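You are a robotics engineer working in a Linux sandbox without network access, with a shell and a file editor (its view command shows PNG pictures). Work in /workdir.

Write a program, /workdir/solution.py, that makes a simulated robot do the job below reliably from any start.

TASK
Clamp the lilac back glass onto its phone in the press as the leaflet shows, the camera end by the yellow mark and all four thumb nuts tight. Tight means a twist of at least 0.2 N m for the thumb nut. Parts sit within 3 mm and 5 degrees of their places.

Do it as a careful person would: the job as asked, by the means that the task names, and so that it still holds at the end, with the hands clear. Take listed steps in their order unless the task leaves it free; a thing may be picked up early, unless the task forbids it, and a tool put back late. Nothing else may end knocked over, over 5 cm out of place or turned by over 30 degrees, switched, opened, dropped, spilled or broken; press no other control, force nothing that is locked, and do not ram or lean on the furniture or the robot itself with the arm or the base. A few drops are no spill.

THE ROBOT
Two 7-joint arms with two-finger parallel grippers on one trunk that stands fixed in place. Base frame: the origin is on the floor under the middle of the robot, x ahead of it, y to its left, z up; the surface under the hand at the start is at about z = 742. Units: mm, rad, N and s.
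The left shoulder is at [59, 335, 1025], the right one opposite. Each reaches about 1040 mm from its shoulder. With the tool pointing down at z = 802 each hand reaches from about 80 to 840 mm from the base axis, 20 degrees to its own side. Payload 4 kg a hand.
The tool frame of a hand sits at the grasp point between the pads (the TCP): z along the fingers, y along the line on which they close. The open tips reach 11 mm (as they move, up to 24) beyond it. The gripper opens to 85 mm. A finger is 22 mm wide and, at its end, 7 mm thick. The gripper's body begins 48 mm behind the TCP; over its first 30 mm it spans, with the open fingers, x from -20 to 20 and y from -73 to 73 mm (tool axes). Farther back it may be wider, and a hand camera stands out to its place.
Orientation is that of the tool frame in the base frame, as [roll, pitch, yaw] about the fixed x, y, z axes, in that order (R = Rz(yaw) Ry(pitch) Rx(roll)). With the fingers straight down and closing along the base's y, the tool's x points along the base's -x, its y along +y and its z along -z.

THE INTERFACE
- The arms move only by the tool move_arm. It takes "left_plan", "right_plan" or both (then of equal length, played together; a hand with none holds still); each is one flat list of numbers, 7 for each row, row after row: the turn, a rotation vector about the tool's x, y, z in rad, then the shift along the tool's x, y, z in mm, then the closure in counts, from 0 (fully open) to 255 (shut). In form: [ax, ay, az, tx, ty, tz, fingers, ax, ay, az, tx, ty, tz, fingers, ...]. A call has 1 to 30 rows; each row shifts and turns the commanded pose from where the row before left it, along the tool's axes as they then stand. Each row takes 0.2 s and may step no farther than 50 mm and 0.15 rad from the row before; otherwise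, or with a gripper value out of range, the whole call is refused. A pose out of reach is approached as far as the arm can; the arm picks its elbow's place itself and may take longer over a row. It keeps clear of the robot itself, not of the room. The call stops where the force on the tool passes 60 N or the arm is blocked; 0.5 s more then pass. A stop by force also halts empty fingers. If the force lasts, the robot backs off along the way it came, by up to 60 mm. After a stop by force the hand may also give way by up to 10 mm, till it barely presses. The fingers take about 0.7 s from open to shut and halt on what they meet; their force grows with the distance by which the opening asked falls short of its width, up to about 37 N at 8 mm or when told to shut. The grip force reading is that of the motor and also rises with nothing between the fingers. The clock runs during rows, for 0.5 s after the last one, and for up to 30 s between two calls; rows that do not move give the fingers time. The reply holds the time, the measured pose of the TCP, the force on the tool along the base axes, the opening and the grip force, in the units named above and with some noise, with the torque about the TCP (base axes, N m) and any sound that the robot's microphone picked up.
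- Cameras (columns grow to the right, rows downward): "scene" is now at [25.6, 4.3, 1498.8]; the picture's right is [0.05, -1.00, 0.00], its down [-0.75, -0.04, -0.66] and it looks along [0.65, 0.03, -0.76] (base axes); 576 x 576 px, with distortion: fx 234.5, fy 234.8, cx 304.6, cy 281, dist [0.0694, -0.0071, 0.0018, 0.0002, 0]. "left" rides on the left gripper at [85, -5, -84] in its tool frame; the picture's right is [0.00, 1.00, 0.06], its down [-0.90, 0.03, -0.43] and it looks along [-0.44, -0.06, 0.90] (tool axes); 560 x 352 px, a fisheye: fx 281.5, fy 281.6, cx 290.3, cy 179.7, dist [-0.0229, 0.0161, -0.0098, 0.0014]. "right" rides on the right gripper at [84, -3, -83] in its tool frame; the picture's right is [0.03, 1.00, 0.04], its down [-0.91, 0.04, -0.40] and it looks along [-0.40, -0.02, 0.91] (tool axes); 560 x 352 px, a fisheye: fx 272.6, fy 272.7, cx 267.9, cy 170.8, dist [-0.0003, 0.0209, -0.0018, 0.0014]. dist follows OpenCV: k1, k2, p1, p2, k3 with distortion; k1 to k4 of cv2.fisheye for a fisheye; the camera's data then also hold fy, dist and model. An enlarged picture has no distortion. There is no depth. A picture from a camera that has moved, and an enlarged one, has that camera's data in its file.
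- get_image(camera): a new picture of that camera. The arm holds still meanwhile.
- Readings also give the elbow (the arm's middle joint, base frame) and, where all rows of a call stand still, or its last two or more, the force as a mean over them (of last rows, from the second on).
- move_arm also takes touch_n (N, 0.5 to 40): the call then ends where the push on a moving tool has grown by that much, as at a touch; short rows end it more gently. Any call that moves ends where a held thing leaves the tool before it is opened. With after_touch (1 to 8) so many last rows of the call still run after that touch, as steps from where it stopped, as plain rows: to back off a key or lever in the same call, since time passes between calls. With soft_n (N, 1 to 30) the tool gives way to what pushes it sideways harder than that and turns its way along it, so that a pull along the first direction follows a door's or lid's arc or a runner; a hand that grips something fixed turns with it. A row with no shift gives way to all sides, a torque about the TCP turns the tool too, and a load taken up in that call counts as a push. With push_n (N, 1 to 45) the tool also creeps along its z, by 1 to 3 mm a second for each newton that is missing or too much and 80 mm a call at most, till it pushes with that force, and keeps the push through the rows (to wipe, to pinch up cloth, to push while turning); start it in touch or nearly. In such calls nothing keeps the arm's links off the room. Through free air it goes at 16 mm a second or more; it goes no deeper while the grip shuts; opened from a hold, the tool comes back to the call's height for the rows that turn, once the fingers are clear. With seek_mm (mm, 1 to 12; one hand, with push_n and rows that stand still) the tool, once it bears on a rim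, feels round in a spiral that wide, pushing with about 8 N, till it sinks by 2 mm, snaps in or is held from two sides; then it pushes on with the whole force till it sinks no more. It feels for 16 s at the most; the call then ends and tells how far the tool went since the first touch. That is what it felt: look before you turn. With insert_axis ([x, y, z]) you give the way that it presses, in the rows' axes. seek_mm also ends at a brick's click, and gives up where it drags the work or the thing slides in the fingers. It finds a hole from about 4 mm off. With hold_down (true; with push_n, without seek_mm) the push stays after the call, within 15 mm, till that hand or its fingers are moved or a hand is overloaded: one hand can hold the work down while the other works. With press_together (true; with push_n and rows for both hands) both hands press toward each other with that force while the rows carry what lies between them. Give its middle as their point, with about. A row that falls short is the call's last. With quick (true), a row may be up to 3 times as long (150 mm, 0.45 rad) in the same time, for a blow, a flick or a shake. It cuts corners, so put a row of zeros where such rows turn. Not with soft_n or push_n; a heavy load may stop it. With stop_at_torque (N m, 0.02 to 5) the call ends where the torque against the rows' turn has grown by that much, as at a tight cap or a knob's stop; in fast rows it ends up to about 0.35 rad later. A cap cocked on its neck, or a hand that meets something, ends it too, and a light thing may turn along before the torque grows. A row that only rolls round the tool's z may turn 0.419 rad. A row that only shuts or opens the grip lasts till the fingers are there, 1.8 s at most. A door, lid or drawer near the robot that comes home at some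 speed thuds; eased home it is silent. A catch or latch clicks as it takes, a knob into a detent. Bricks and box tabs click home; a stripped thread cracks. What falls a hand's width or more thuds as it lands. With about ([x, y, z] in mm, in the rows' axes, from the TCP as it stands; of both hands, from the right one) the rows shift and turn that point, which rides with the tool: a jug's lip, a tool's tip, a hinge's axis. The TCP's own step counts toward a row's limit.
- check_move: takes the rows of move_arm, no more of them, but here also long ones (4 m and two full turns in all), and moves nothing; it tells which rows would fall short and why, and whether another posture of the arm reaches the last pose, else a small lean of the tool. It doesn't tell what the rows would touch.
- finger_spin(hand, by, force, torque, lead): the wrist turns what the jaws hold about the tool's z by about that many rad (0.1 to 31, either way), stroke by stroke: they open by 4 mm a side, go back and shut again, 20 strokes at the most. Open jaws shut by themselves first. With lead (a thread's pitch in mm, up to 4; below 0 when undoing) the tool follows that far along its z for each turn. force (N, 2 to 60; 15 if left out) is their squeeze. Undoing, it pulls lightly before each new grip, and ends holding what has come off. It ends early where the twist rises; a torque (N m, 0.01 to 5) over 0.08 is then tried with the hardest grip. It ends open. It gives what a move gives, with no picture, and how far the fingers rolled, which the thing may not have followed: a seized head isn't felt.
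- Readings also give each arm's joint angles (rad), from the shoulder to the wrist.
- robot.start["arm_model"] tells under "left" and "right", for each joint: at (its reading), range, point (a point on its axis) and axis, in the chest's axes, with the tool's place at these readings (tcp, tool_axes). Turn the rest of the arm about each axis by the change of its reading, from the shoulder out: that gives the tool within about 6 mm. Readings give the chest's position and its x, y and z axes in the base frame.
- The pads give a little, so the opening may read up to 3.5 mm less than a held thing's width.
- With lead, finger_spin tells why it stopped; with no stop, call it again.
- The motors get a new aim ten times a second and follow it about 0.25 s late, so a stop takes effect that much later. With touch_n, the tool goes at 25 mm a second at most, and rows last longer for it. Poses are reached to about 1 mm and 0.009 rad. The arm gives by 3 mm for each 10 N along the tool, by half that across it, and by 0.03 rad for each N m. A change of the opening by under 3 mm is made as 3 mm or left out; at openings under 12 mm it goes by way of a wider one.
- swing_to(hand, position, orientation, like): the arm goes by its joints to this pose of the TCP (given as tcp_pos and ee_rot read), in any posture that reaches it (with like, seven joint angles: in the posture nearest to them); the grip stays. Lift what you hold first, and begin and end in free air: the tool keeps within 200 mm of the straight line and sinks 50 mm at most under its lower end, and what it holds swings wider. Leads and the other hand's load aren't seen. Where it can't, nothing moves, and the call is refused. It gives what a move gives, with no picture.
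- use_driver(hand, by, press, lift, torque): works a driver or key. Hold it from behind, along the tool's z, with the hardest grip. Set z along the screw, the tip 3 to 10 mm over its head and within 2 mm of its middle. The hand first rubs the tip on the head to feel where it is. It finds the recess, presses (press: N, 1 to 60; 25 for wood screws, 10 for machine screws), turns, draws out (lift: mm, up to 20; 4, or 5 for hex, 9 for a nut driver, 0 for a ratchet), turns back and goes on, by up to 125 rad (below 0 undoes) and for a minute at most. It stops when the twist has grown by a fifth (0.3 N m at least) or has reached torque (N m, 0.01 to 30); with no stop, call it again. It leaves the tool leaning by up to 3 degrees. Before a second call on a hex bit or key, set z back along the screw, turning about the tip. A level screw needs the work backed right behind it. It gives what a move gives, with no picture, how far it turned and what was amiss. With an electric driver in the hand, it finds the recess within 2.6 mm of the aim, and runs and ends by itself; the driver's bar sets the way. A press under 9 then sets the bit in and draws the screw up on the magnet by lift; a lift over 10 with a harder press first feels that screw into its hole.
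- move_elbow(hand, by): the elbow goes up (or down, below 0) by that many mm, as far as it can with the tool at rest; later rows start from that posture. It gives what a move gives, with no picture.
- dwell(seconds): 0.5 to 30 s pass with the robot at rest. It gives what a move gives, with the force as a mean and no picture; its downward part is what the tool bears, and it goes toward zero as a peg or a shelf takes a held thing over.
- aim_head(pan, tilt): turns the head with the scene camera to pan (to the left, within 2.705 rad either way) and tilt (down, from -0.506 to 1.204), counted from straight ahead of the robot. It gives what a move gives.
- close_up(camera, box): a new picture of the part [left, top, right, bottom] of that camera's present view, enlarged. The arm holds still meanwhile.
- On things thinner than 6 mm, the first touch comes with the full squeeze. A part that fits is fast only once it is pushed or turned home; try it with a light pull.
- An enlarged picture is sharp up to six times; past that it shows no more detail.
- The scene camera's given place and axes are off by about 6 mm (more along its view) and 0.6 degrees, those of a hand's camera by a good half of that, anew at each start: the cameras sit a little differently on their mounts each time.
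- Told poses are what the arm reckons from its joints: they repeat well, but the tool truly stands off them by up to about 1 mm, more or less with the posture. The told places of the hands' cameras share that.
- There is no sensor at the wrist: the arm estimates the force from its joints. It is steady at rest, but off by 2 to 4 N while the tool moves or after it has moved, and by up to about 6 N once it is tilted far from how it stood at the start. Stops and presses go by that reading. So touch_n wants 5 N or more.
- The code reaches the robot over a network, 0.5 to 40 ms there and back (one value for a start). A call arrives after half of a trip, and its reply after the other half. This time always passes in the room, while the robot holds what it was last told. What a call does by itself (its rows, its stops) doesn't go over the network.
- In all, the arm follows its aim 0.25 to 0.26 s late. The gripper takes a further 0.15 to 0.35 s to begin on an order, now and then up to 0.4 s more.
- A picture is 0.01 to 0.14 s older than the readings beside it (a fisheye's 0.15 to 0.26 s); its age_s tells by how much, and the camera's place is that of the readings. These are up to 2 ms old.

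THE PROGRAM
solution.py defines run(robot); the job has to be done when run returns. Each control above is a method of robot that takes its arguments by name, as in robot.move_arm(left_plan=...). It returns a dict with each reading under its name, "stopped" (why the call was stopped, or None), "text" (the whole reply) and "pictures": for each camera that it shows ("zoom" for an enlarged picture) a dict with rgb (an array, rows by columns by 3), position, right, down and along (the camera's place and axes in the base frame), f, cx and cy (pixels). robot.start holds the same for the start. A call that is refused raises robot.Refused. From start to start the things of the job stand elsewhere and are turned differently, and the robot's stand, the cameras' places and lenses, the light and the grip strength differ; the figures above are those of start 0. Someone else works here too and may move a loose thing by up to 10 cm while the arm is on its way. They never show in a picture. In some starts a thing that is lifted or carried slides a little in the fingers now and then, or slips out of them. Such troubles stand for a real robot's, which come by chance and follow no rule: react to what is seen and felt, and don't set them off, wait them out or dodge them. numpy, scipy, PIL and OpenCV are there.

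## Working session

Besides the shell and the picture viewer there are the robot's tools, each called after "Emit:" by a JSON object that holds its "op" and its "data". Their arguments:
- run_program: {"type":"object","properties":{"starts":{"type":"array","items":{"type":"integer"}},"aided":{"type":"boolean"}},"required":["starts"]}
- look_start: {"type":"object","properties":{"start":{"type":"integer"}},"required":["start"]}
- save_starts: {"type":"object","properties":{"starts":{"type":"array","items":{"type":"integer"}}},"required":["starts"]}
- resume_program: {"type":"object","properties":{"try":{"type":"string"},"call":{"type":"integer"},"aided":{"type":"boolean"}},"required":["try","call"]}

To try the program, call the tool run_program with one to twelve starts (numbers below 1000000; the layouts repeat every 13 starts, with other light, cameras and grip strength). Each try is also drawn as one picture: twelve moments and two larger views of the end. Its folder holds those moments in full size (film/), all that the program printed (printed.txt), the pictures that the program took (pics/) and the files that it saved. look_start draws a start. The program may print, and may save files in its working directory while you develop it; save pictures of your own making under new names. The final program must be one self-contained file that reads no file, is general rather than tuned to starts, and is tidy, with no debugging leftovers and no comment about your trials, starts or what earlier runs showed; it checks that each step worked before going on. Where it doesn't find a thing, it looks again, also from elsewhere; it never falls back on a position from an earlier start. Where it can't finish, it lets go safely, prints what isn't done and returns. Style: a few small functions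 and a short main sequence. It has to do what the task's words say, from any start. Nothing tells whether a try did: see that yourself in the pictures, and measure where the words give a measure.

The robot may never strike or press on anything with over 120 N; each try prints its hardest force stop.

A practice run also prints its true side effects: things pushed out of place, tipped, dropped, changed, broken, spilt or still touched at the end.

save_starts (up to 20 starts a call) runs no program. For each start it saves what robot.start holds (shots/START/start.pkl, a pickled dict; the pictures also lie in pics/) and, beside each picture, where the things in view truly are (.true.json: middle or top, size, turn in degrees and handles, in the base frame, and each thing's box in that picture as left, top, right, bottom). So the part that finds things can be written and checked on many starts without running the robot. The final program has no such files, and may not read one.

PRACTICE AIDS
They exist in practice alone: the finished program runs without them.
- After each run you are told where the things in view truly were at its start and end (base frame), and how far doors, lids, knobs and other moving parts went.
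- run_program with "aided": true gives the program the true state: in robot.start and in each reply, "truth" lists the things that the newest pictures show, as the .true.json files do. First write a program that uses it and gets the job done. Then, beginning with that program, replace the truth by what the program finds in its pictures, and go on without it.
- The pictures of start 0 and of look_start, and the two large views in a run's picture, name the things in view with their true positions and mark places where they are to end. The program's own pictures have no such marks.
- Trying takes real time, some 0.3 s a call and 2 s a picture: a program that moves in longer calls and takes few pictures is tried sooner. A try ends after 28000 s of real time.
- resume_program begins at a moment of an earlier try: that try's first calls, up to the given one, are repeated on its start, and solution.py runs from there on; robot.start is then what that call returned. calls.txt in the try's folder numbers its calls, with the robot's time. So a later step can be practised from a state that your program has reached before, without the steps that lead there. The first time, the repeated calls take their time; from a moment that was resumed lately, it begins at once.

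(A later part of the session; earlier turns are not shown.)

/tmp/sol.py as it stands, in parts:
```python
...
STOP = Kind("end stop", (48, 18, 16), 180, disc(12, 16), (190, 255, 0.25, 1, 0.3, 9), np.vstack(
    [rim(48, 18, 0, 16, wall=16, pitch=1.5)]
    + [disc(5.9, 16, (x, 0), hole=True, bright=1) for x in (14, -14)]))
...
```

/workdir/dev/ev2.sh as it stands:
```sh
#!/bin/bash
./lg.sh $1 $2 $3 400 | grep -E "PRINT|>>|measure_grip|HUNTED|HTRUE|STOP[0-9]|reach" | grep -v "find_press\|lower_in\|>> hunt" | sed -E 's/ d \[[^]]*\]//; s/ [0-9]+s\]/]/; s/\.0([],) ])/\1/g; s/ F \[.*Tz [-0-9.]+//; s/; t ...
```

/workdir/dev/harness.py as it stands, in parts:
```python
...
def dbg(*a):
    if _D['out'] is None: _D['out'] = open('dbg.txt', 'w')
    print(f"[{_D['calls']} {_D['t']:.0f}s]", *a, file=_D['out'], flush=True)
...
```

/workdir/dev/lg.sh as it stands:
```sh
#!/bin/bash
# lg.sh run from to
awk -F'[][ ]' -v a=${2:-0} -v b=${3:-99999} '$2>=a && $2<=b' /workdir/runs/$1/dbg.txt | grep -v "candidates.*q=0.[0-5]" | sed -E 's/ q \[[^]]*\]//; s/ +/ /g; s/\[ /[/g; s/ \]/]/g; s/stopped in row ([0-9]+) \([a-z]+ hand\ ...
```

Emit:
{"op": "run_program", "data": {"starts": [4,5,20,22,24,25,28,29], "aided": true}}

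```text
start 4: the program ran to its end; ended at 905 s after 365 calls; force stops 0; side effects: pr glass is still touched; picture: runs/034_start4/film.png
truly, at the start (base frame, mm): press base middle [691.0, 30.0, 778.0], turned -97.0 degrees; plain silicone pad middle [835.0, 75.0, 750.0], turned -108.0 degrees; freshly glued phone middle [692.0, 280.0, 767.0], turned -78.0 degrees; lilac back glass middle [786.0, 283.0, 762.0], turned -96.0 degrees; windowed silicone pad middle [885.0, 286.0, 764.0], turned -82.0 degrees; pressure plate middle [845.0, -146.0, 770.0], turned -84.0 degrees; end stop middle [653.0, 158.0, 756.0], turned -87.0 degrees; end stop middle [763.0, 151.0, 756.0], turned -109.0 degrees; nylon spacer middle [634.0, -184.0, 753.0], turned -85.0 degrees; nylon spacer middle [666.0, -115.0, 753.0], turned -126.0 degrees; nylon spacer middle [622.0, -93.0, 753.0], turned -82.0 degrees; nylon spacer middle [776.0, -267.0, 753.0], turned -74.0 degrees; thumb nut middle [663.0, -152.0, 755.0], turned -104.0 degrees; thumb nut middle [736.0, -145.0, 755.0], turned -106.0 degrees; thumb nut middle [724.0, -196.0, 755.0], turned -78.0 degrees; thumb nut middle [690.0, -229.0, 755.0], turned -104.0 degrees
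truly, at the end (base frame, mm): press base middle [498.0, 36.0, 776.0], turned -97.0 degrees; plain silicone pad middle [499.0, 35.0, 764.0], turned -97.0 degrees; freshly glued phone middle [499.0, 35.0, 778.0], turned -94.0 degrees; lilac back glass middle [678.0, 82.0, 819.0], turned -87.0 degrees; windowed silicone pad middle [885.0, 286.0, 764.0], turned -82.0 degrees; pressure plate middle [845.0, -146.0, 770.0], turned -84.0 degrees; end stop middle [490.0, -35.0, 770.0], turned -97.0 degrees; end stop middle [507.0, 107.0, 770.0], turned -96.0 degrees; nylon spacer middle [634.0, -184.0, 753.0], turned -85.0 degrees; nylon spacer middle [666.0, -115.0, 753.0], turned -126.0 degrees; nylon spacer middle [622.0, -93.0, 753.0], turned -82.0 degrees; nylon spacer middle [776.0, -267.0, 753.0], turned -74.0 degrees; thumb nut middle [663.0, -152.0, 755.0], turned -104.0 degrees; thumb nut middle [736.0, -145.0, 755.0], turned -106.0 degrees; thumb nut middle [724.0, -196.0, 755.0], turned -78.0 degrees; thumb nut middle [690.0, -229.0, 755.0], turned -104.0 degrees
fitting the back glass: the right hand met something on its way
fitting the back glass: the right arm falls short
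fitting the back glass: the right arm falls short
fitting the back glass: the right arm falls short
fitting the back glass: the right arm falls short
fitting the back glass: the right arm falls short
fitting the back glass: the right arm falls short
Stopped, as fitting the back glass failed again and again. Not done: fitting the back glass, fitting
real 2089

start 5: the program ran to its end; ended at 886 s after 406 calls; force stops 0; side effects: none; picture: runs/034_start5/film.png
truly, at the start (base frame, mm): press base middle [691.0, -12.0, 763.0], turned -92.0 degrees; plain silicone pad middle [819.0, 33.0, 735.0], turned -116.0 degrees; freshly glued phone middle [653.0, 261.0, 751.0], turned 96.0 degrees; lilac back glass middle [776.0, 245.0, 747.0], turned 74.0 degrees; windowed silicone pad middle [873.0, 222.0, 749.0], turned -100.0 degrees; pressure plate middle [813.0, -216.0, 754.0], turned -85.0 degrees; end stop middle [649.0, 114.0, 740.0], turned -75.0 degrees; end stop middle [640.0, -200.0, 740.0], turned -101.0 degrees; nylon spacer middle [688.0, -175.0, 737.0], turned -56.0 degrees; nylon spacer middle [633.0, -133.0, 737.0], turned -87.0 degrees; nylon spacer middle [593.0, -171.0, 737.0], turned -84.0 degrees; nylon spacer middle [722.0, -346.0, 737.0], turned -93.0 degrees; thumb nut middle [707.0, -222.0, 739.0], turned -116.0 degrees; thumb nut middle [705.0, 121.0, 739.0], turned -122.0 degrees; thumb nut middle [587.0, -286.0, 739.0], turned -97.0 degrees; thumb nut middle [637.0, -305.0, 739.0], turned -105.0 degrees
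truly, at the end (base frame, mm): press base middle [496.0, -12.0, 761.0], turned -92.0 degrees; plain silicone pad middle [496.0, -13.0, 749.0], turned -92.0 degrees; freshly glued phone middle [496.0, -12.0, 756.0], turned -93.0 degrees; lilac back glass middle [423.0, 150.0, 731.0], turned -68.0 degrees; windowed silicone pad middle [873.0, 222.0, 749.0], turned -100.0 degrees; pressure plate middle [813.0, -216.0, 754.0], turned -85.0 degrees; end stop middle [499.0, 60.0, 754.0], turned -92.0 degrees; end stop middle [494.0, -84.0, 754.0], turned -93.0 degrees; nylon spacer middle [688.0, -175.0, 737.0], turned -56.0 degrees; nylon spacer middle [633.0, -133.0, 737.0], turned -87.0 degrees; nylon spacer middle [593.0, -171.0, 737.0], turned -84.0 degrees; nylon spacer middle [722.0, -346.0, 737.0], turned -93.0 degrees; thumb nut middle [707.0, -222.0, 739.0], turned -116.0 degrees; thumb nut middle [688.0, 130.0, 739.0], turned -118.0 degrees; thumb nut middle [587.0, -286.0, 739.0], turned -97.0 degrees; thumb nut middle [637.0, -305.0, 739.0], turned -105.0 degrees
fitting the back glass: it isn't between the fingers
fitting the back glass: it isn't between the fingers
fitting the back glass: it isn't between the fingers
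Stopped, as fitting the back glass failed again and again. Not done: fitting the back glass, fitting
real 1611

start 20: the program ran to its end; ended at 1487 s after 757 calls; force stops 0; side effects: none; picture: runs/034_start20/film.png
truly, at the start (base frame, mm): press base middle [709.0, 35.0, 773.0], turned -96.0 degrees; plain silicone pad middle [858.0, 58.0, 745.0], turned -123.0 degrees; freshly glued phone middle [659.0, 252.0, 762.0], turned 142.0 degrees; lilac back glass middle [785.0, 263.0, 757.0], turned 100.0 degrees; windowed silicone pad middle [883.0, 271.0, 759.0], turned -95.0 degrees; pressure plate middle [830.0, -178.0, 765.0], turned -86.0 degrees; end stop middle [687.0, 160.0, 751.0], turned -98.0 degrees; end stop middle [757.0, 159.0, 751.0], turned -98.0 degrees; nylon spacer middle [616.0, -194.0, 748.0], turned -98.0 degrees; nylon spacer middle [752.0, -164.0, 748.0], turned -50.0 degrees; nylon spacer middle [731.0, -216.0, 748.0], turned -117.0 degrees; nylon spacer middle [613.0, -250.0, 748.0], turned -118.0 degrees; thumb nut middle [646.0, -145.0, 750.0], turned -70.0 degrees; thumb nut middle [672.0, -204.0, 750.0], turned -99.0 degrees; thumb nut middle [712.0, -101.0, 750.0], turned -96.0 degrees; thumb nut middle [751.0, -287.0, 750.0], turned -74.0 degrees
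truly, at the end (base frame, mm): press base middle [499.0, 37.0, 771.0], turned -96.0 degrees; plain silicone pad middle [499.0, 36.0, 759.0], turned 84.0 degrees; freshly glued phone middle [499.0, 37.0, 767.0], turned -96.0 degrees; lilac back glass middle [499.0, 36.0, 770.0], turned -96.0 degrees; windowed silicone pad middle [499.0, 37.0, 773.0], turned -96.0 degrees; pressure plate middle [499.0, 38.0, 797.0], turned -96.0 degrees; end stop middle [507.0, 108.0, 765.0], turned -96.0 degrees; end stop middle [491.0, -35.0, 765.0], turned -96.0 degrees; nylon spacer middle [448.0, -38.0, 790.0], turned -64.0 degrees; nylon spacer middle [464.0, 121.0, 790.0], turned -18.0 degrees; nylon spacer middle [533.0, -46.0, 790.0], turned -100.0 degrees; nylon spacer middle [548.0, 113.0, 790.0], turned -90.0 degrees; thumb nut middle [465.0, 121.0, 806.0], turned -23.0 degrees; thumb nut middle [466.0, -200.0, 748.0], turned 2.0 degrees; thumb nut middle [712.0, -101.0, 750.0], turned -96.0 degrees; thumb nut middle [532.0, -47.0, 806.0], turned -42.0 degrees
fitting the back glass: it isn't between the fingers
fitting the back glass: it isn't between the fingers
fitting the back glass: it isn't between the fingers
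Done: the back glass is clamped on its phone, and all four nuts are tight.
real 2446

start 22: the program ran to its end; ended at 1246 s after 664 calls; force stops 0; side effects: none; picture: runs/034_start22/film.png
truly, at the start (base frame, mm): press base middle [691.0, 37.0, 766.0], turned -102.0 degrees; plain silicone pad middle [877.0, 74.0, 738.0], turned -82.0 degrees; freshly glued phone middle [649.0, 265.0, 754.0], turned -85.0 degrees; lilac back glass middle [764.0, 282.0, 750.0], turned 101.0 degrees; windowed silicone pad middle [859.0, 297.0, 752.0], turned 105.0 degrees; pressure plate middle [839.0, -141.0, 757.0], turned -102.0 degrees; end stop middle [649.0, 165.0, 743.0], turned -79.0 degrees; end stop middle [749.0, 176.0, 743.0], turned -82.0 degrees; nylon spacer middle [698.0, -217.0, 740.0], turned -102.0 degrees; nylon spacer middle [747.0, -198.0, 740.0], turned -104.0 degrees; nylon spacer middle [769.0, -273.0, 740.0], turned -80.0 degrees; nylon spacer middle [663.0, -242.0, 740.0], turned -71.0 degrees; thumb nut middle [618.0, -174.0, 742.0], turned -96.0 degrees; thumb nut middle [643.0, -119.0, 742.0], turned -102.0 degrees; thumb nut middle [668.0, -188.0, 742.0], turned -87.0 degrees; thumb nut middle [737.0, -136.0, 742.0], turned -101.0 degrees
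truly, at the end (base frame, mm): press base middle [500.0, 42.0, 764.0], turned -101.0 degrees; plain silicone pad middle [500.0, 42.0, 752.0], turned -101.0 degrees; freshly glued phone middle [499.0, 42.0, 759.0], turned -101.0 degrees; lilac back glass middle [718.0, 245.0, 750.0], turned 112.0 degrees; windowed silicone pad middle [499.0, 42.0, 764.0], turned -102.0 degrees; pressure plate middle [500.0, 42.0, 789.0], turned -101.0 degrees; end stop middle [486.0, -28.0, 757.0], turned -102.0 degrees; end stop middle [514.0, 113.0, 757.0], turned -101.0 degrees; nylon spacer middle [525.0, -45.0, 782.0], turned -38.0 degrees; nylon spacer middle [556.0, 113.0, 782.0], turned -83.0 degrees; nylon spacer middle [474.0, 129.0, 782.0], turned -27.0 degrees; nylon spacer middle [443.0, -28.0, 782.0], turned -120.0 degrees; thumb nut middle [474.0, 129.0, 799.0], turned -62.0 degrees; thumb nut middle [525.0, -44.0, 799.0], turned -80.0 degrees; thumb nut middle [668.0, -188.0, 742.0], turned -87.0 degrees; thumb nut middle [821.0, -184.0, 742.0], turned -115.0 degrees
Done: the back glass is clamped on its phone, and all four nuts are tight.
real 1990

start 24: the program ran to its end; ended at 1623 s after 734 calls; force stops 0; side effects: none; picture: runs/034_start24/film.png
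truly, at the start (base frame, mm): press base middle [707.0, 48.0, 781.0], turned -101.0 degrees; plain silicone pad middle [855.0, 100.0, 753.0], turned -120.0 degrees; freshly glued phone middle [648.0, 300.0, 770.0], turned 90.0 degrees; lilac back glass middle [763.0, 296.0, 765.0], turned -93.0 degrees; windowed silicone pad middle [865.0, 291.0, 767.0], turned 95.0 degrees; pressure plate middle [845.0, -108.0, 773.0], turned -112.0 degrees; end stop middle [664.0, 211.0, 759.0], turned -93.0 degrees; end stop middle [771.0, 192.0, 759.0], turned -84.0 degrees; nylon spacer middle [752.0, -107.0, 756.0], turned -68.0 degrees; nylon spacer middle [688.0, -250.0, 756.0], turned -77.0 degrees; nylon spacer middle [723.0, -154.0, 756.0], turned -86.0 degrees; nylon spacer middle [647.0, -133.0, 756.0], turned -62.0 degrees; thumb nut middle [655.0, -170.0, 758.0], turned -96.0 degrees; thumb nut middle [711.0, -83.0, 758.0], turned -113.0 degrees; thumb nut middle [620.0, -219.0, 758.0], turned -73.0 degrees; thumb nut middle [631.0, -62.0, 758.0], turned -59.0 degrees
truly, at the end (base frame, mm): press base middle [499.0, 56.0, 779.0], turned -101.0 degrees; plain silicone pad middle [499.0, 55.0, 767.0], turned 79.0 degrees; freshly glued phone middle [499.0, 56.0, 774.0], turned -101.0 degrees; lilac back glass middle [499.0, 57.0, 778.0], turned -101.0 degrees; windowed silicone pad middle [499.0, 57.0, 781.0], turned -101.0 degrees; pressure plate middle [500.0, 56.0, 805.0], turned -101.0 degrees; end stop middle [485.0, -15.0, 773.0], turned -101.0 degrees; end stop middle [513.0, 127.0, 773.0], turned -101.0 degrees; nylon spacer middle [473.0, 143.0, 798.0], turned -19.0 degrees; nylon spacer middle [555.0, 127.0, 798.0], turned -27.0 degrees; nylon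 spacer middle [442.0, -13.0, 798.0], turned 72.0 degrees; nylon spacer middle [525.0, -30.0, 798.0], turned -123.0 degrees; thumb nut middle [359.0, -40.0, 756.0], turned -30.0 degrees; thumb nut middle [711.0, -83.0, 758.0], turned -113.0 degrees; thumb nut middle [473.0, 143.0, 814.0], turned -39.0 degrees; thumb nut middle [524.0, -30.0, 814.0], turned -38.0 degrees
Done: the back glass is clamped on its phone, and all four nuts are tight.
real 2929

start 25: the program ran to its end; ended at 1184 s after 347 calls; force stops 0; side effects: none; picture: runs/034_start25/film.png
truly, at the start (base frame, mm): press base middle [692.0, -21.0, 768.0], turned -118.0 degrees; plain silicone pad middle [831.0, -39.0, 741.0], turned -106.0 degrees; freshly glued phone middle [669.0, 223.0, 757.0], turned 72.0 degrees; lilac back glass middle [767.0, 211.0, 753.0], turned 82.0 degrees; windowed silicone pad middle [870.0, 198.0, 755.0], turned 73.0 degrees; pressure plate middle [826.0, -243.0, 760.0], turned -90.0 degrees; end stop middle [668.0, -198.0, 746.0], turned 106.0 degrees; end stop middle [711.0, -289.0, 746.0], turned -66.0 degrees; nylon spacer middle [748.0, -185.0, 743.0], turned -84.0 degrees; nylon spacer middle [697.0, -257.0, 743.0], turned -102.0 degrees; nylon spacer middle [667.0, 117.0, 743.0], turned -99.0 degrees; nylon spacer middle [596.0, -265.0, 743.0], turned -112.0 degrees; thumb nut middle [615.0, -143.0, 745.0], turned -69.0 degrees; thumb nut middle [645.0, -312.0, 745.0], turned -75.0 degrees; thumb nut middle [749.0, 120.0, 745.0], turned -96.0 degrees; thumb nut middle [629.0, -239.0, 745.0], turned -99.0 degrees
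truly, at the end (base frame, mm): press base middle [501.0, -12.0, 766.0], turned -116.0 degrees; plain silicone pad middle [501.0, -11.0, 755.0], turned -116.0 degrees; freshly glued phone middle [501.0, -12.0, 762.0], turned -116.0 degrees; lilac back glass middle [565.0, 77.0, 761.0], turned -43.0 degrees; windowed silicone pad middle [870.0, 198.0, 755.0], turned 73.0 degrees; pressure plate middle [826.0, -243.0, 760.0], turned -90.0 degrees; end stop middle [470.0, -77.0, 760.0], turned 64.0 degrees; end stop middle [533.0, 53.0, 760.0], turned -116.0 degrees; nylon spacer middle [748.0, -185.0, 743.0], turned -84.0 degrees; nylon spacer middle [697.0, -257.0, 743.0], turned -102.0 degrees; nylon spacer middle [667.0, 117.0, 743.0], turned -99.0 degrees; nylon spacer middle [596.0, -265.0, 743.0], turned -112.0 degrees; thumb nut middle [615.0, -143.0, 745.0], turned -69.0 degrees; thumb nut middle [645.0, -312.0, 745.0], turned -75.0 degrees; thumb nut middle [749.0, 120.0, 745.0], turned -96.0 degrees; thumb nut middle [629.0, -239.0, 745.0], turned -99.0 degrees
Stopped, as no back glass is to be seen. Not done: fitting the back glass, fitting the windowed pad,
real 2757

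start 28: the program ran to its end; ended at 2460 s after 722 calls; force stops 0; side effects: none; picture: runs/034_start28/film.png
truly, at the start (base frame, mm): press base middle [704.0, 83.0, 781.0], turned -106.0 degrees; plain silicone pad middle [827.0, 133.0, 753.0], turned -104.0 degrees; freshly glued phone middle [659.0, 351.0, 770.0], turned -84.0 degrees; lilac back glass middle [753.0, 355.0, 765.0], turned 105.0 degrees; windowed silicone pad middle [846.0, 369.0, 767.0], turned 106.0 degrees; pressure plate middle [873.0, -55.0, 773.0], turned -88.0 degrees; end stop middle [657.0, 252.0, 759.0], turned -64.0 degrees; end stop middle [776.0, -182.0, 759.0], turned 114.0 degrees; nylon spacer middle [623.0, -146.0, 756.0], turned -97.0 degrees; nylon spacer middle [696.0, -225.0, 756.0], turned -93.0 degrees; nylon spacer middle [728.0, -160.0, 756.0], turned -88.0 degrees; nylon spacer middle [743.0, -64.0, 756.0], turned -85.0 degrees; thumb nut middle [751.0, 206.0, 758.0], turned -84.0 degrees; thumb nut middle [670.0, -105.0, 758.0], turned -91.0 degrees; thumb nut middle [644.0, -208.0, 758.0], turned -89.0 degrees; thumb nut middle [729.0, -119.0, 758.0], turned -120.0 degrees
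truly, at the end (base frame, mm): press base middle [477.0, 82.0, 779.0], turned -104.0 degrees; plain silicone pad middle [477.0, 83.0, 767.0], turned -104.0 degrees; freshly glued phone middle [478.0, 82.0, 775.0], turned -104.0 degrees; lilac back glass middle [635.0, 113.0, 751.0], turned -7.0 degrees; windowed silicone pad middle [846.0, 369.0, 767.0], turned 106.0 degrees; pressure plate middle [873.0, -55.0, 773.0], turned -88.0 degrees; end stop middle [461.0, 12.0, 773.0], turned -104.0 degrees; end stop middle [495.0, 152.0, 773.0], turned 76.0 degrees; nylon spacer middle [623.0, -146.0, 756.0], turned -97.0 degrees; nylon spacer middle [696.0, -225.0, 756.0], turned -93.0 degrees; nylon spacer middle [728.0, -160.0, 756.0], turned -88.0 degrees; nylon spacer middle [743.0, -64.0, 756.0], turned -85.0 degrees; thumb nut middle [744.0, 211.0, 758.0], turned -103.0 degrees; thumb nut middle [670.0, -105.0, 758.0], turned -91.0 degrees; thumb nut middle [644.0, -208.0, 758.0], turned -89.0 degrees; thumb nut middle [729.0, -119.0, 758.0], turned -120.0 degrees
fitting the plain pad: it can't be taken as it lies
fitting the plain pad: the press isn't where it was
fitting the back glass: it isn't between the fingers
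fitting the back glass: it isn't between the fingers
fitting the back glass: it isn't between the fingers
fitting the back glass: it isn't between the fingers
fitting the back glass: it isn't between the fingers
fitting the back glass: it isn't between the fingers
Stopped, as fitting the back glass failed again and again. Not done: fitting the back glass, fitting
real 4031

start 29: the program ran to its end; ended at 913 s after 412 calls; force stops 0; side effects: none; picture: runs/034_start29/film.png
truly, at the start (base frame, mm): press base middle [693.0, 81.0, 775.0], turned -100.0 degrees; plain silicone pad middle [822.0, 157.0, 748.0], turned -86.0 degrees; freshly glued phone middle [625.0, 315.0, 764.0], turned 87.0 degrees; lilac back glass middle [735.0, 323.0, 760.0], turned -95.0 degrees; windowed silicone pad middle [834.0, 313.0, 762.0], turned 97.0 degrees; pressure plate middle [833.0, -113.0, 767.0], turned -90.0 degrees; end stop middle [636.0, -158.0, 753.0], turned 105.0 degrees; end stop middle [673.0, -86.0, 753.0], turned -59.0 degrees; nylon spacer middle [643.0, -64.0, 750.0], turned -90.0 degrees; nylon spacer middle [720.0, -72.0, 750.0], turned -101.0 degrees; nylon spacer middle [752.0, 216.0, 750.0], turned -73.0 degrees; nylon spacer middle [626.0, -126.0, 750.0], turned -78.0 degrees; thumb nut middle [729.0, -226.0, 752.0], turned -82.0 degrees; thumb nut middle [625.0, 193.0, 752.0], turned -68.0 degrees; thumb nut middle [743.0, -135.0, 752.0], turned -114.0 degrees; thumb nut middle [700.0, -176.0, 752.0], turned -86.0 degrees
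truly, at the end (base frame, mm): press base middle [499.0, 77.0, 773.0], turned -99.0 degrees; plain silicone pad middle [500.0, 77.0, 762.0], turned -99.0 degrees; freshly glued phone middle [499.0, 77.0, 769.0], turned -99.0 degrees; lilac back glass middle [703.0, 181.0, 746.0], turned -93.0 degrees; windowed silicone pad middle [834.0, 313.0, 762.0], turned 97.0 degrees; pressure plate middle [833.0, -113.0, 767.0], turned -90.0 degrees; end stop middle [511.0, 148.0, 767.0], turned -99.0 degrees; end stop middle [489.0, 6.0, 767.0], turned -99.0 degrees; nylon spacer middle [643.0, -64.0, 750.0], turned -90.0 degrees; nylon spacer middle [720.0, -72.0, 750.0], turned -101.0 degrees; nylon spacer middle [752.0, 216.0, 750.0], turned -73.0 degrees; nylon spacer middle [626.0, -126.0, 750.0], turned -78.0 degrees; thumb nut middle [729.0, -226.0, 752.0], turned -82.0 degrees; thumb nut middle [610.0, 196.0, 752.0], turned -96.0 degrees; thumb nut middle [743.0, -135.0, 752.0], turned -114.0 degrees; thumb nut middle [700.0, -176.0, 752.0], turned -86.0 degrees
fitting the end stop: the fingers met something beside it
fitting the end stop: the fingers met something beside it
fitting the back glass: it isn't between the fingers
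fitting the back glass: it isn't between the fingers
fitting the back glass: it isn't between the fingers
Stopped, as fitting the back glass failed again and again. Not done: fitting the back glass, fitting
real 2185
```

```bash
cd /workdir/dev; cat > ov.sh <<'EOF'
#!/bin/bash
for r in "$@"; do echo -n "${r#*_start}: "; grep -E "CHECKPOINT|PRINT Stopped" ../runs/$r/dbg.txt | sed -E 's/^\[([0-9]+) .*PRINT.*/STOP@\1/; s/^\[([0-9]+) .* ([a-z]+)$/\2@\1/' | tr '\n' ' '; echo; done
EOF
chmod +x ov.sh; ./ov.sh 034_start{4,5,20,22,24,25,28,29}; ./ev2.sh 034_start5 270 410 | grep -v measure_grip | sed 's/back glass//g; s/fitting the//' | head -60
```

```text
4: press@57 parts@70 stop@118 stop@139 pad@221 phone@268 STOP@363 
5: press@58 parts@69 stop@120 stop@141 pad@218 phone@270 STOP@403 
20: press@54 parts@66 stop@111 stop@141 pad@196 phone@242 glass@376 pad@434 plate@478 spacer@581 spacer@602 spacer@623 spacer@643 nut@733 nut@755 
22: press@57 parts@68 stop@116 stop@146 pad@207 phone@255 glass@281 pad@343 plate@392 spacer@479 spacer@501 spacer@537 spacer@565 nut@638 nut@661 
24: press@54 parts@66 stop@116 stop@135 pad@202 phone@251 glass@297 pad@403 plate@445 spacer@533 spacer@554 spacer@589 spacer@632 nut@710 nut@732 
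25: press@56 parts@68 stop@110 stop@136 pad@194 phone@243 STOP@345 
28: press@54 parts@68 stop@116 stop@137 pad@553 phone@598 STOP@720 
29: press@54 parts@66 stop@169 stop@190 pad@250 phone@297 STOP@409 
[270] >> attempt   
[270] >> slide  [776.2 244.8 747.8 0. 0. -106.]
[270] >> confirm  [776.2 244.8 747.8 0. 0. -106.]
[284] >> confirm  [749.8 248.9 747.9 0. 0. -106.3]
[292] PRINT  : it slipped out of the fingers
[292] >> set_down
[309] >> confirm  [656.3 72.8 733.3 0. 0. 176.5]
[315] PRINT  : it isn't between the fingers
[316] l [646.1 71.9 755.1] [-180. -0.6 -3.7] w 45.6 0.2 STOP1 the held thing left the tool
[316] PRINT  : it slipped out of the fingers
[317] l [646. 72.4 755.4] [-179.9 -0.5 -3.7] w 45.6 0 STOP1 the held thing left the tool
[317] PRINT  : it slipped out of the fingers
[330] >> confirm  [657. 76.9 733.2 0. 0. 175.8]
[336] l [658.2 76.6 754.8] [179.9 -0.2 -4.1] w 48.9 0 STOP1 the held thing left the tool
[336] PRINT  : it slipped out of the fingers
[350] >> confirm  [657.6 76.7 733.2 0. 0. 175.5]
[356] l [623.1 77.8 754.9] [179.9 -0.5 -4.7] w 49.1 0 STOP1 the held thing left the tool
[356] PRINT  : it slipped out of the fingers
[368] >> drag_to_edge  [657.7 76.7 733.3 0. 0. 175.5]
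[368] >> confirm  [657.7 76.7 733.3 0. 0. 175.5]
[372] l [657.3 76.4 744.3] [-180. -0.1 85.6] w 85.3 0.8 t6 STOP7 touch
[378] >> confirm  [414.2 148.8 731.9 0. 0. 110.3]
[384] PRINT  : it isn't between the fingers
[397] >> confirm  [416.3 149. 731. 0. 0. 110.6]
[403] PRINT  : it isn't between the fingers
[403] PRINT Stopped,as   failed again and again. Not done: fitting the ,fitting
[406] PRINT real 1611
```

```bash
cd /workdir/dev && ls && wc -l p*.py harness.py && cat mk.sh && cat p1_head.py p2_parts.py
```

```text
cal1.py
carries.py
e1.py
e10.py
e11.py
e12.py
e13.py
e14.py
e15.py
e16.py
e17.py
e18.py
e2.py
e3.py
e4.py
e5.py
e6.py
e7.py
e8.py
e9.py
ed.py
edit.py
ev.sh
ev2.sh
fake.py
geo1.py
harness.py
layouts.py
lg.sh
lib0.py
mk.sh
mont.py
moved.py
old
ov.sh
p1_head.py
p2_parts.py
p3_vision.py
p4_hand.py
p5_job.py
p6_pick.py
p7_put.py
p8_main.py
plan.py
rv.py
seeks.py
slides.py
spins.py
studs.py
sv.py
t1.py
t2.py
t3.py
t4.py
t5.py
t6.py
t7.py
t8.py
vis.py
wr.py
x0.npy
   90 p1_head.py
  141 p2_parts.py
  232 p3_vision.py
  171 p4_hand.py
  234 p5_job.py
  289 p6_pick.py
  152 p7_put.py
   51 p8_main.py
   27 plan.py
   86 harness.py
 1473 total
#!/bin/bash
cd /workdir/dev
if [ -n "$1" ]; then cat p[0-9]_*.py harness.py $1 > ../solution.py; else cat p[0-9]_*.py > ../solution.py; fi
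python3 -m py_compile ../solution.py
"""Clamps the back glass onto its phone in the press, in the order of the leaflet.

Poses are 4 x 4 matrices in the base frame, in mm. A part's frame lies in the middle of its
underside, with x along its length, toward the camera end or the yellow mark.
"""
from contextlib import suppress
from dataclasses import dataclass, field, replace
from functools import partial
from itertools import product

import cv2
import numpy as np
from scipy.ndimage import maximum_filter1d
from scipy.optimize import least_squares
from scipy.sparse.csgraph import dijkstra
from scipy.spatial import KDTree
from scipy.spatial.transform import Rotation

inv, norm = np.linalg.inv, np.linalg.norm


class Replan(Exception):
    """A thing doesn't lie as it was thought to."""


class Retry(Exception):
    """This attempt at a step has failed, and another may work."""


class GiveUp(Exception):
    """The job can't be finished."""


# ---------------------------------------------------------------- geometry

def shift(x=0.0, y=0.0, z=0.0):
    pose = np.eye(4)
    pose[:3, 3] = x, y, z
    return pose


def turn(x=0.0, y=0.0, z=0.0):
    """The turn by a rotation vector, in degrees."""
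    pose = np.eye(4)
    pose[:3, :3] = cv2.Rodrigues(np.radians([x, y, z]))[0]
    return pose


def nudge(six):
    return shift(*six[:3]) @ turn(*six[3:6])


def rotvec(pose):
    return Rotation.from_matrix(pose[:3, :3]).as_rotvec(degrees=True)


def apply(pose, points):
    return np.asarray(points, float) @ pose[:3, :3].T + pose[:3, 3]


def bearing(vector):
    return np.degrees(np.arctan2(vector[1], vector[0]))


def yaw_of(pose):
    return bearing(pose[:3, 0])


def apart(pose, other):
    """The level distance between two poses."""
    return norm(pose[:2, 3] - other[:2, 3])


def lean(pose):
    return np.degrees(np.arccos(min(1.0, abs(pose[2, 2]))))


def wrap(angle, period=360):
    return (angle + period / 2) % period - period / 2


def upright(place, yaw):
    return shift(*place[:3]) @ turn(z=yaw)


def tool_pose(place, yaw, tilt=0.0):
    """Fingers down and the camera toward yaw; with a tilt the fingertips point that way too."""
    return upright(place, yaw) @ turn(y=-tilt) @ turn(x=180)


# ---------------------------------------------------------------- the parts

def rim(length, width, corner, z, at=(0, 0), wall=0.0, bright=0, hole=False, pitch=3.0):
    """Edge points of a rounded rectangle. A row holds the place, the level direction off the face, the
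    edge's climb, the height of the wall beneath, and +1 or -1 if the face is surely brighter or darker."""
    corners = np.array([[1, 1], [-1, 1], [-1, -1], [1, -1], [1, 1]]) * (np.array([length, width]) / 2 - corner)
    rows = []
    for side in range(4):
        steps = max(4, int(corner * 1.6 / pitch)) if corner else 0
        for angle in (side + (np.arange(steps) + 0.5) / max(steps, 1)) * np.pi / 2:
            out = np.array([np.cos(angle), np.sin(angle)])
            rows.append([*(corners[side] + corner * out), *out])
        out = np.array([[0, 1], [-1, 0], [0, -1], [1, 0]][side])
        run = corners[side + 1] - corners[side]
        steps = int(norm(run) / pitch)
        rows += [[*(corners[side] + corner * out + run * (k + 0.5) / steps), *out] for k in range(steps)]
    sign = -1 if hole else 1
    return np.array([[x + at[0], y + at[1], z, sign * u, sign * v, 0, wall, bright] for x, y, u, v in rows])


def disc(diameter, z, at=(0, 0), **how):
    return rim(diameter, diameter, diameter / 2, z, at, pitch=1.5, **how)


def mark(corners, z):
    """Edge points of a bright polygon whose corners run anticlockwise."""
    rows = []
    for a, b in zip(np.array(corners), np.roll(corners, -1, axis=0)):
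        u, v = (b - a) / norm(b - a)
        rows += [[*(a + (b - a) * s), z, v, -u, 0, 0, 1] for s in np.linspace(0.12, 0.88, 16)]
    return np.array(rows)


def wheel(diameter, ends, z, flanks=8):
    """Edge points of a cylinder that lies along x at height z: the upper halves of its ends, and its flanks."""
    radius = diameter / 2
    return np.array([[x, radius * np.cos(angle), z + radius * np.sin(angle), -np.sin(angle), 0, np.cos(angle), 0, 0]
                     for x in ends for angle in np.linspace(0.2, np.pi - 0.2, int(diameter) + 2)]
                    + [[x, side * radius, z, 0, side, 0, 0, 0]
                       for side in (1, -1) for x in np.linspace(ends[0] + 0.8, ends[-1] - 0.8, flanks)])


@dataclass(eq=False)
class Kind:
    name: str
    size: tuple         # length, width and height of the body
    period: int         # the turn after which it looks the same; 0 if it is round
    patch: np.ndarray   # points on its face that show its colour
    colour: tuple       # range of hue in degrees, of saturation, and of brightness against the scene
    edges: np.ndarray
    toppled: bool = False
    cover: tuple = ()   # boxes that sit on it and hide some of its edges

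    @property
    def large(self):
        return self.size[0] > 100


STUDS = [(80, 42), (-80, -42), (80, -42), (-80, 42)]
SIDE_PINS = [(x, y) for x in (30, -45) for y in (33, -33)]
END_PINS = [(x, y) for x in (72, -72) for y in (14, -14)]
BED, STUD_TOP, END_PIN_TOP, KNOB_TOP, KNOB_WIDTH, RACK_HEIGHT, MAT = 16, 60.3, 28, 44, 30, 14, 2

PRESS = Kind("press base", (190, 110, BED), 360, disc(5, BED, (48, 47.5)), (20, 70, 0.35, 1, 0.7, 9), np.vstack(
    [rim(190, 110, 6, BED - 0.5, wall=BED - 0.5, pitch=5), mark([(48, 38), (60.2, 52.3), (35.8, 52.3)], BED)]
    + [disc(4, STUD_TOP, at) for at in STUDS] + [disc(3.5, 32, at, bright=1) for at in SIDE_PINS]
    + [disc(2.5, END_PIN_TOP, at, bright=1) for at in END_PINS]))
STOP = Kind("end stop", (48, 18, 16), 180, disc(12, 16), (190, 255, 0.25, 1, 0.3, 9), np.vstack(
    [rim(48, 18, 0, 16, wall=16, pitch=1.5)]
    + [disc(5.9, 16, (x, 0), hole=True, bright=1) for x in (14, -14)]))
PAD = Kind("plain pad", (124, 58, 5), 180, rim(100, 44, 9, 5), (-30, 22, 0.4, 1, 0.4, 9),
           rim(124, 58, 3, 5, wall=5))
PHONE = Kind("phone", (124, 58, 8), 360, disc(28, 8, (-6, 0)), (-10, 45, 0.25, 1, 0.4, 9), np.vstack(
    [rim(124, 58, 7, 7, wall=6), rim(113, 47, 3, 8.2), disc(38, 8.2, (-6, 0)),
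     disc(18, 8.2, (-6, 0), bright=-1), rim(25, 17, 4, 10, (43, -12))]))
GLASS = Kind("back glass", (124, 58, 1), 360, rim(80, 44, 9, 1, (-15, 0)), (235, 335, 0.1, 0.7, 0.4, 9), np.vstack(
    [rim(124, 58, 7, 1, wall=1), rim(28, 20, 4, 1, (43, -12), wall=1, hole=True, pitch=2)]))
WINDOW_PAD = Kind("windowed pad", (124, 58, 5), 360, rim(80, 44, 9, 5, (-15, 0)), (22, 60, 0.45, 1, 0.6, 9), np.vstack(
    [rim(124, 58, 3, 5, wall=5), rim(28, 20, 4, 5, (43, -12), wall=5, hole=True, pitch=2)]))
PLATE = Kind("pressure plate", (186, 106, 10), 180, disc(90, 10), (-180, 180, 0, 0.4, 0.4, 9), np.vstack(
    [rim(186, 106, 0, 10, wall=10, pitch=4)] + [disc(7.3, 10, at, hole=True) for at in STUDS]))
SPACER = Kind("spacer", (16, 16, 10), 0, disc(11.4, 10), (-180, 180, 0, 0.42, 1.0, 9), np.vstack(
    [disc(16, 10, wall=10), disc(6.9, 10, hole=True)]))
NUT = Kind("thumb nut", (26, 26, 14), 0, disc(16, 14), (25, 65, 0.3, 1, 0.5, 9), np.vstack(
    [disc(25.2, 14, wall=10.7), disc(5.4, 14, bright=-1)]))

FLAT = (PAD, PHONE, GLASS, WINDOW_PAD)

# The small parts as they may lie after a fall. The top of one that lies on its side faces +x.
LYING_STOP = Kind(STOP.name, (16, 48, 18), 180, disc(10, 18), STOP.colour, rim(16, 48, 0, 18, wall=18, pitch=1.5), True)
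LYING_SPACER = Kind(SPACER.name, (10, 16, 16), 180, disc(5, 16), (-180, 180, 0, 0.42, 0.8, 9), wheel(16, (-5, 5), 8), True)
LYING_NUT = Kind(NUT.name, (14, 26, 26), 360, disc(6, 26, (2.5, 0)), (20, 65, 0.3, 1, 0.2, 9), np.vstack(
    [wheel(25.6, (-2.4, 7), 13), wheel(14, (-7,), 13, 0), wheel(6, (-7, 7), 13, 0)]), True)
UPTURNED_NUT = Kind(NUT.name, NUT.size, 0, disc(1.5, 14), (10, 65, 0.68, 1, 0, 9), np.vstack(
    [disc(25.5, 9.8, wall=9.8), disc(14, 14, wall=4.2), disc(6.4, 14), disc(6.4, 14)]), True)
LIES = (STOP, LYING_STOP, *FLAT, PLATE, SPACER, LYING_SPACER, NUT, LYING_NUT, UPTURNED_NUT)

# The steps of the leaflet: each part with its seat in the frame of the press.
PLATE_TOP, NUT_START, NUT_HOME = 44.7, 58.6, 54.4
STEPS = ([(STOP, upright((x, 0, BED), 90)) for x in (72, -72)]
         + [(PAD, shift(z=BED)), (PHONE, shift(z=21)), (GLASS, shift(z=29)), (WINDOW_PAD, shift(z=30)),
            (PLATE, shift(z=35))]
         + [(SPACER, shift(*stud, PLATE_TOP)) for stud in STUDS] + [(NUT, shift(*stud, NUT_START)) for stud in STUDS])

# How high over its underside the fingertips hold each part.
TIPS = {STOP: 3, PAD: -1.2, PHONE: -1.5, GLASS: -4.5, WINDOW_PAD: -2, PLATE: 22, SPACER: 2, NUT: 3}


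def family(kind):
    """A part in all the ways that it may lie."""
    return [other for other in LIES if other.name == kind.name]


@dataclass(eq=False)
class Thing:
    kind: Kind
    pose: np.ndarray


class Load(Thing):
    """A thing between the fingers, in the tool's frame."""

    @property
    def crosswise(self):
        return bool(self.kind.period) and not self.kind.large and abs(self.pose[1, 0]) > 0.7

    @property
    def rolls(self):
        """Whether tilting the hand forward would turn it toward standing."""
        return self.kind.toppled and not self.crosswise and (self.kind.period < 360 or self.pose[0, 0] > 0)

    @property
    def width(self):
        return KNOB_WIDTH if self.kind is PLATE else self.kind.size[0 if self.crosswise else 1]

    @property
    def wide(self):
        """The opening with which the fingers pass it."""
        return self.width + (14 if self.kind.large else 9)
```

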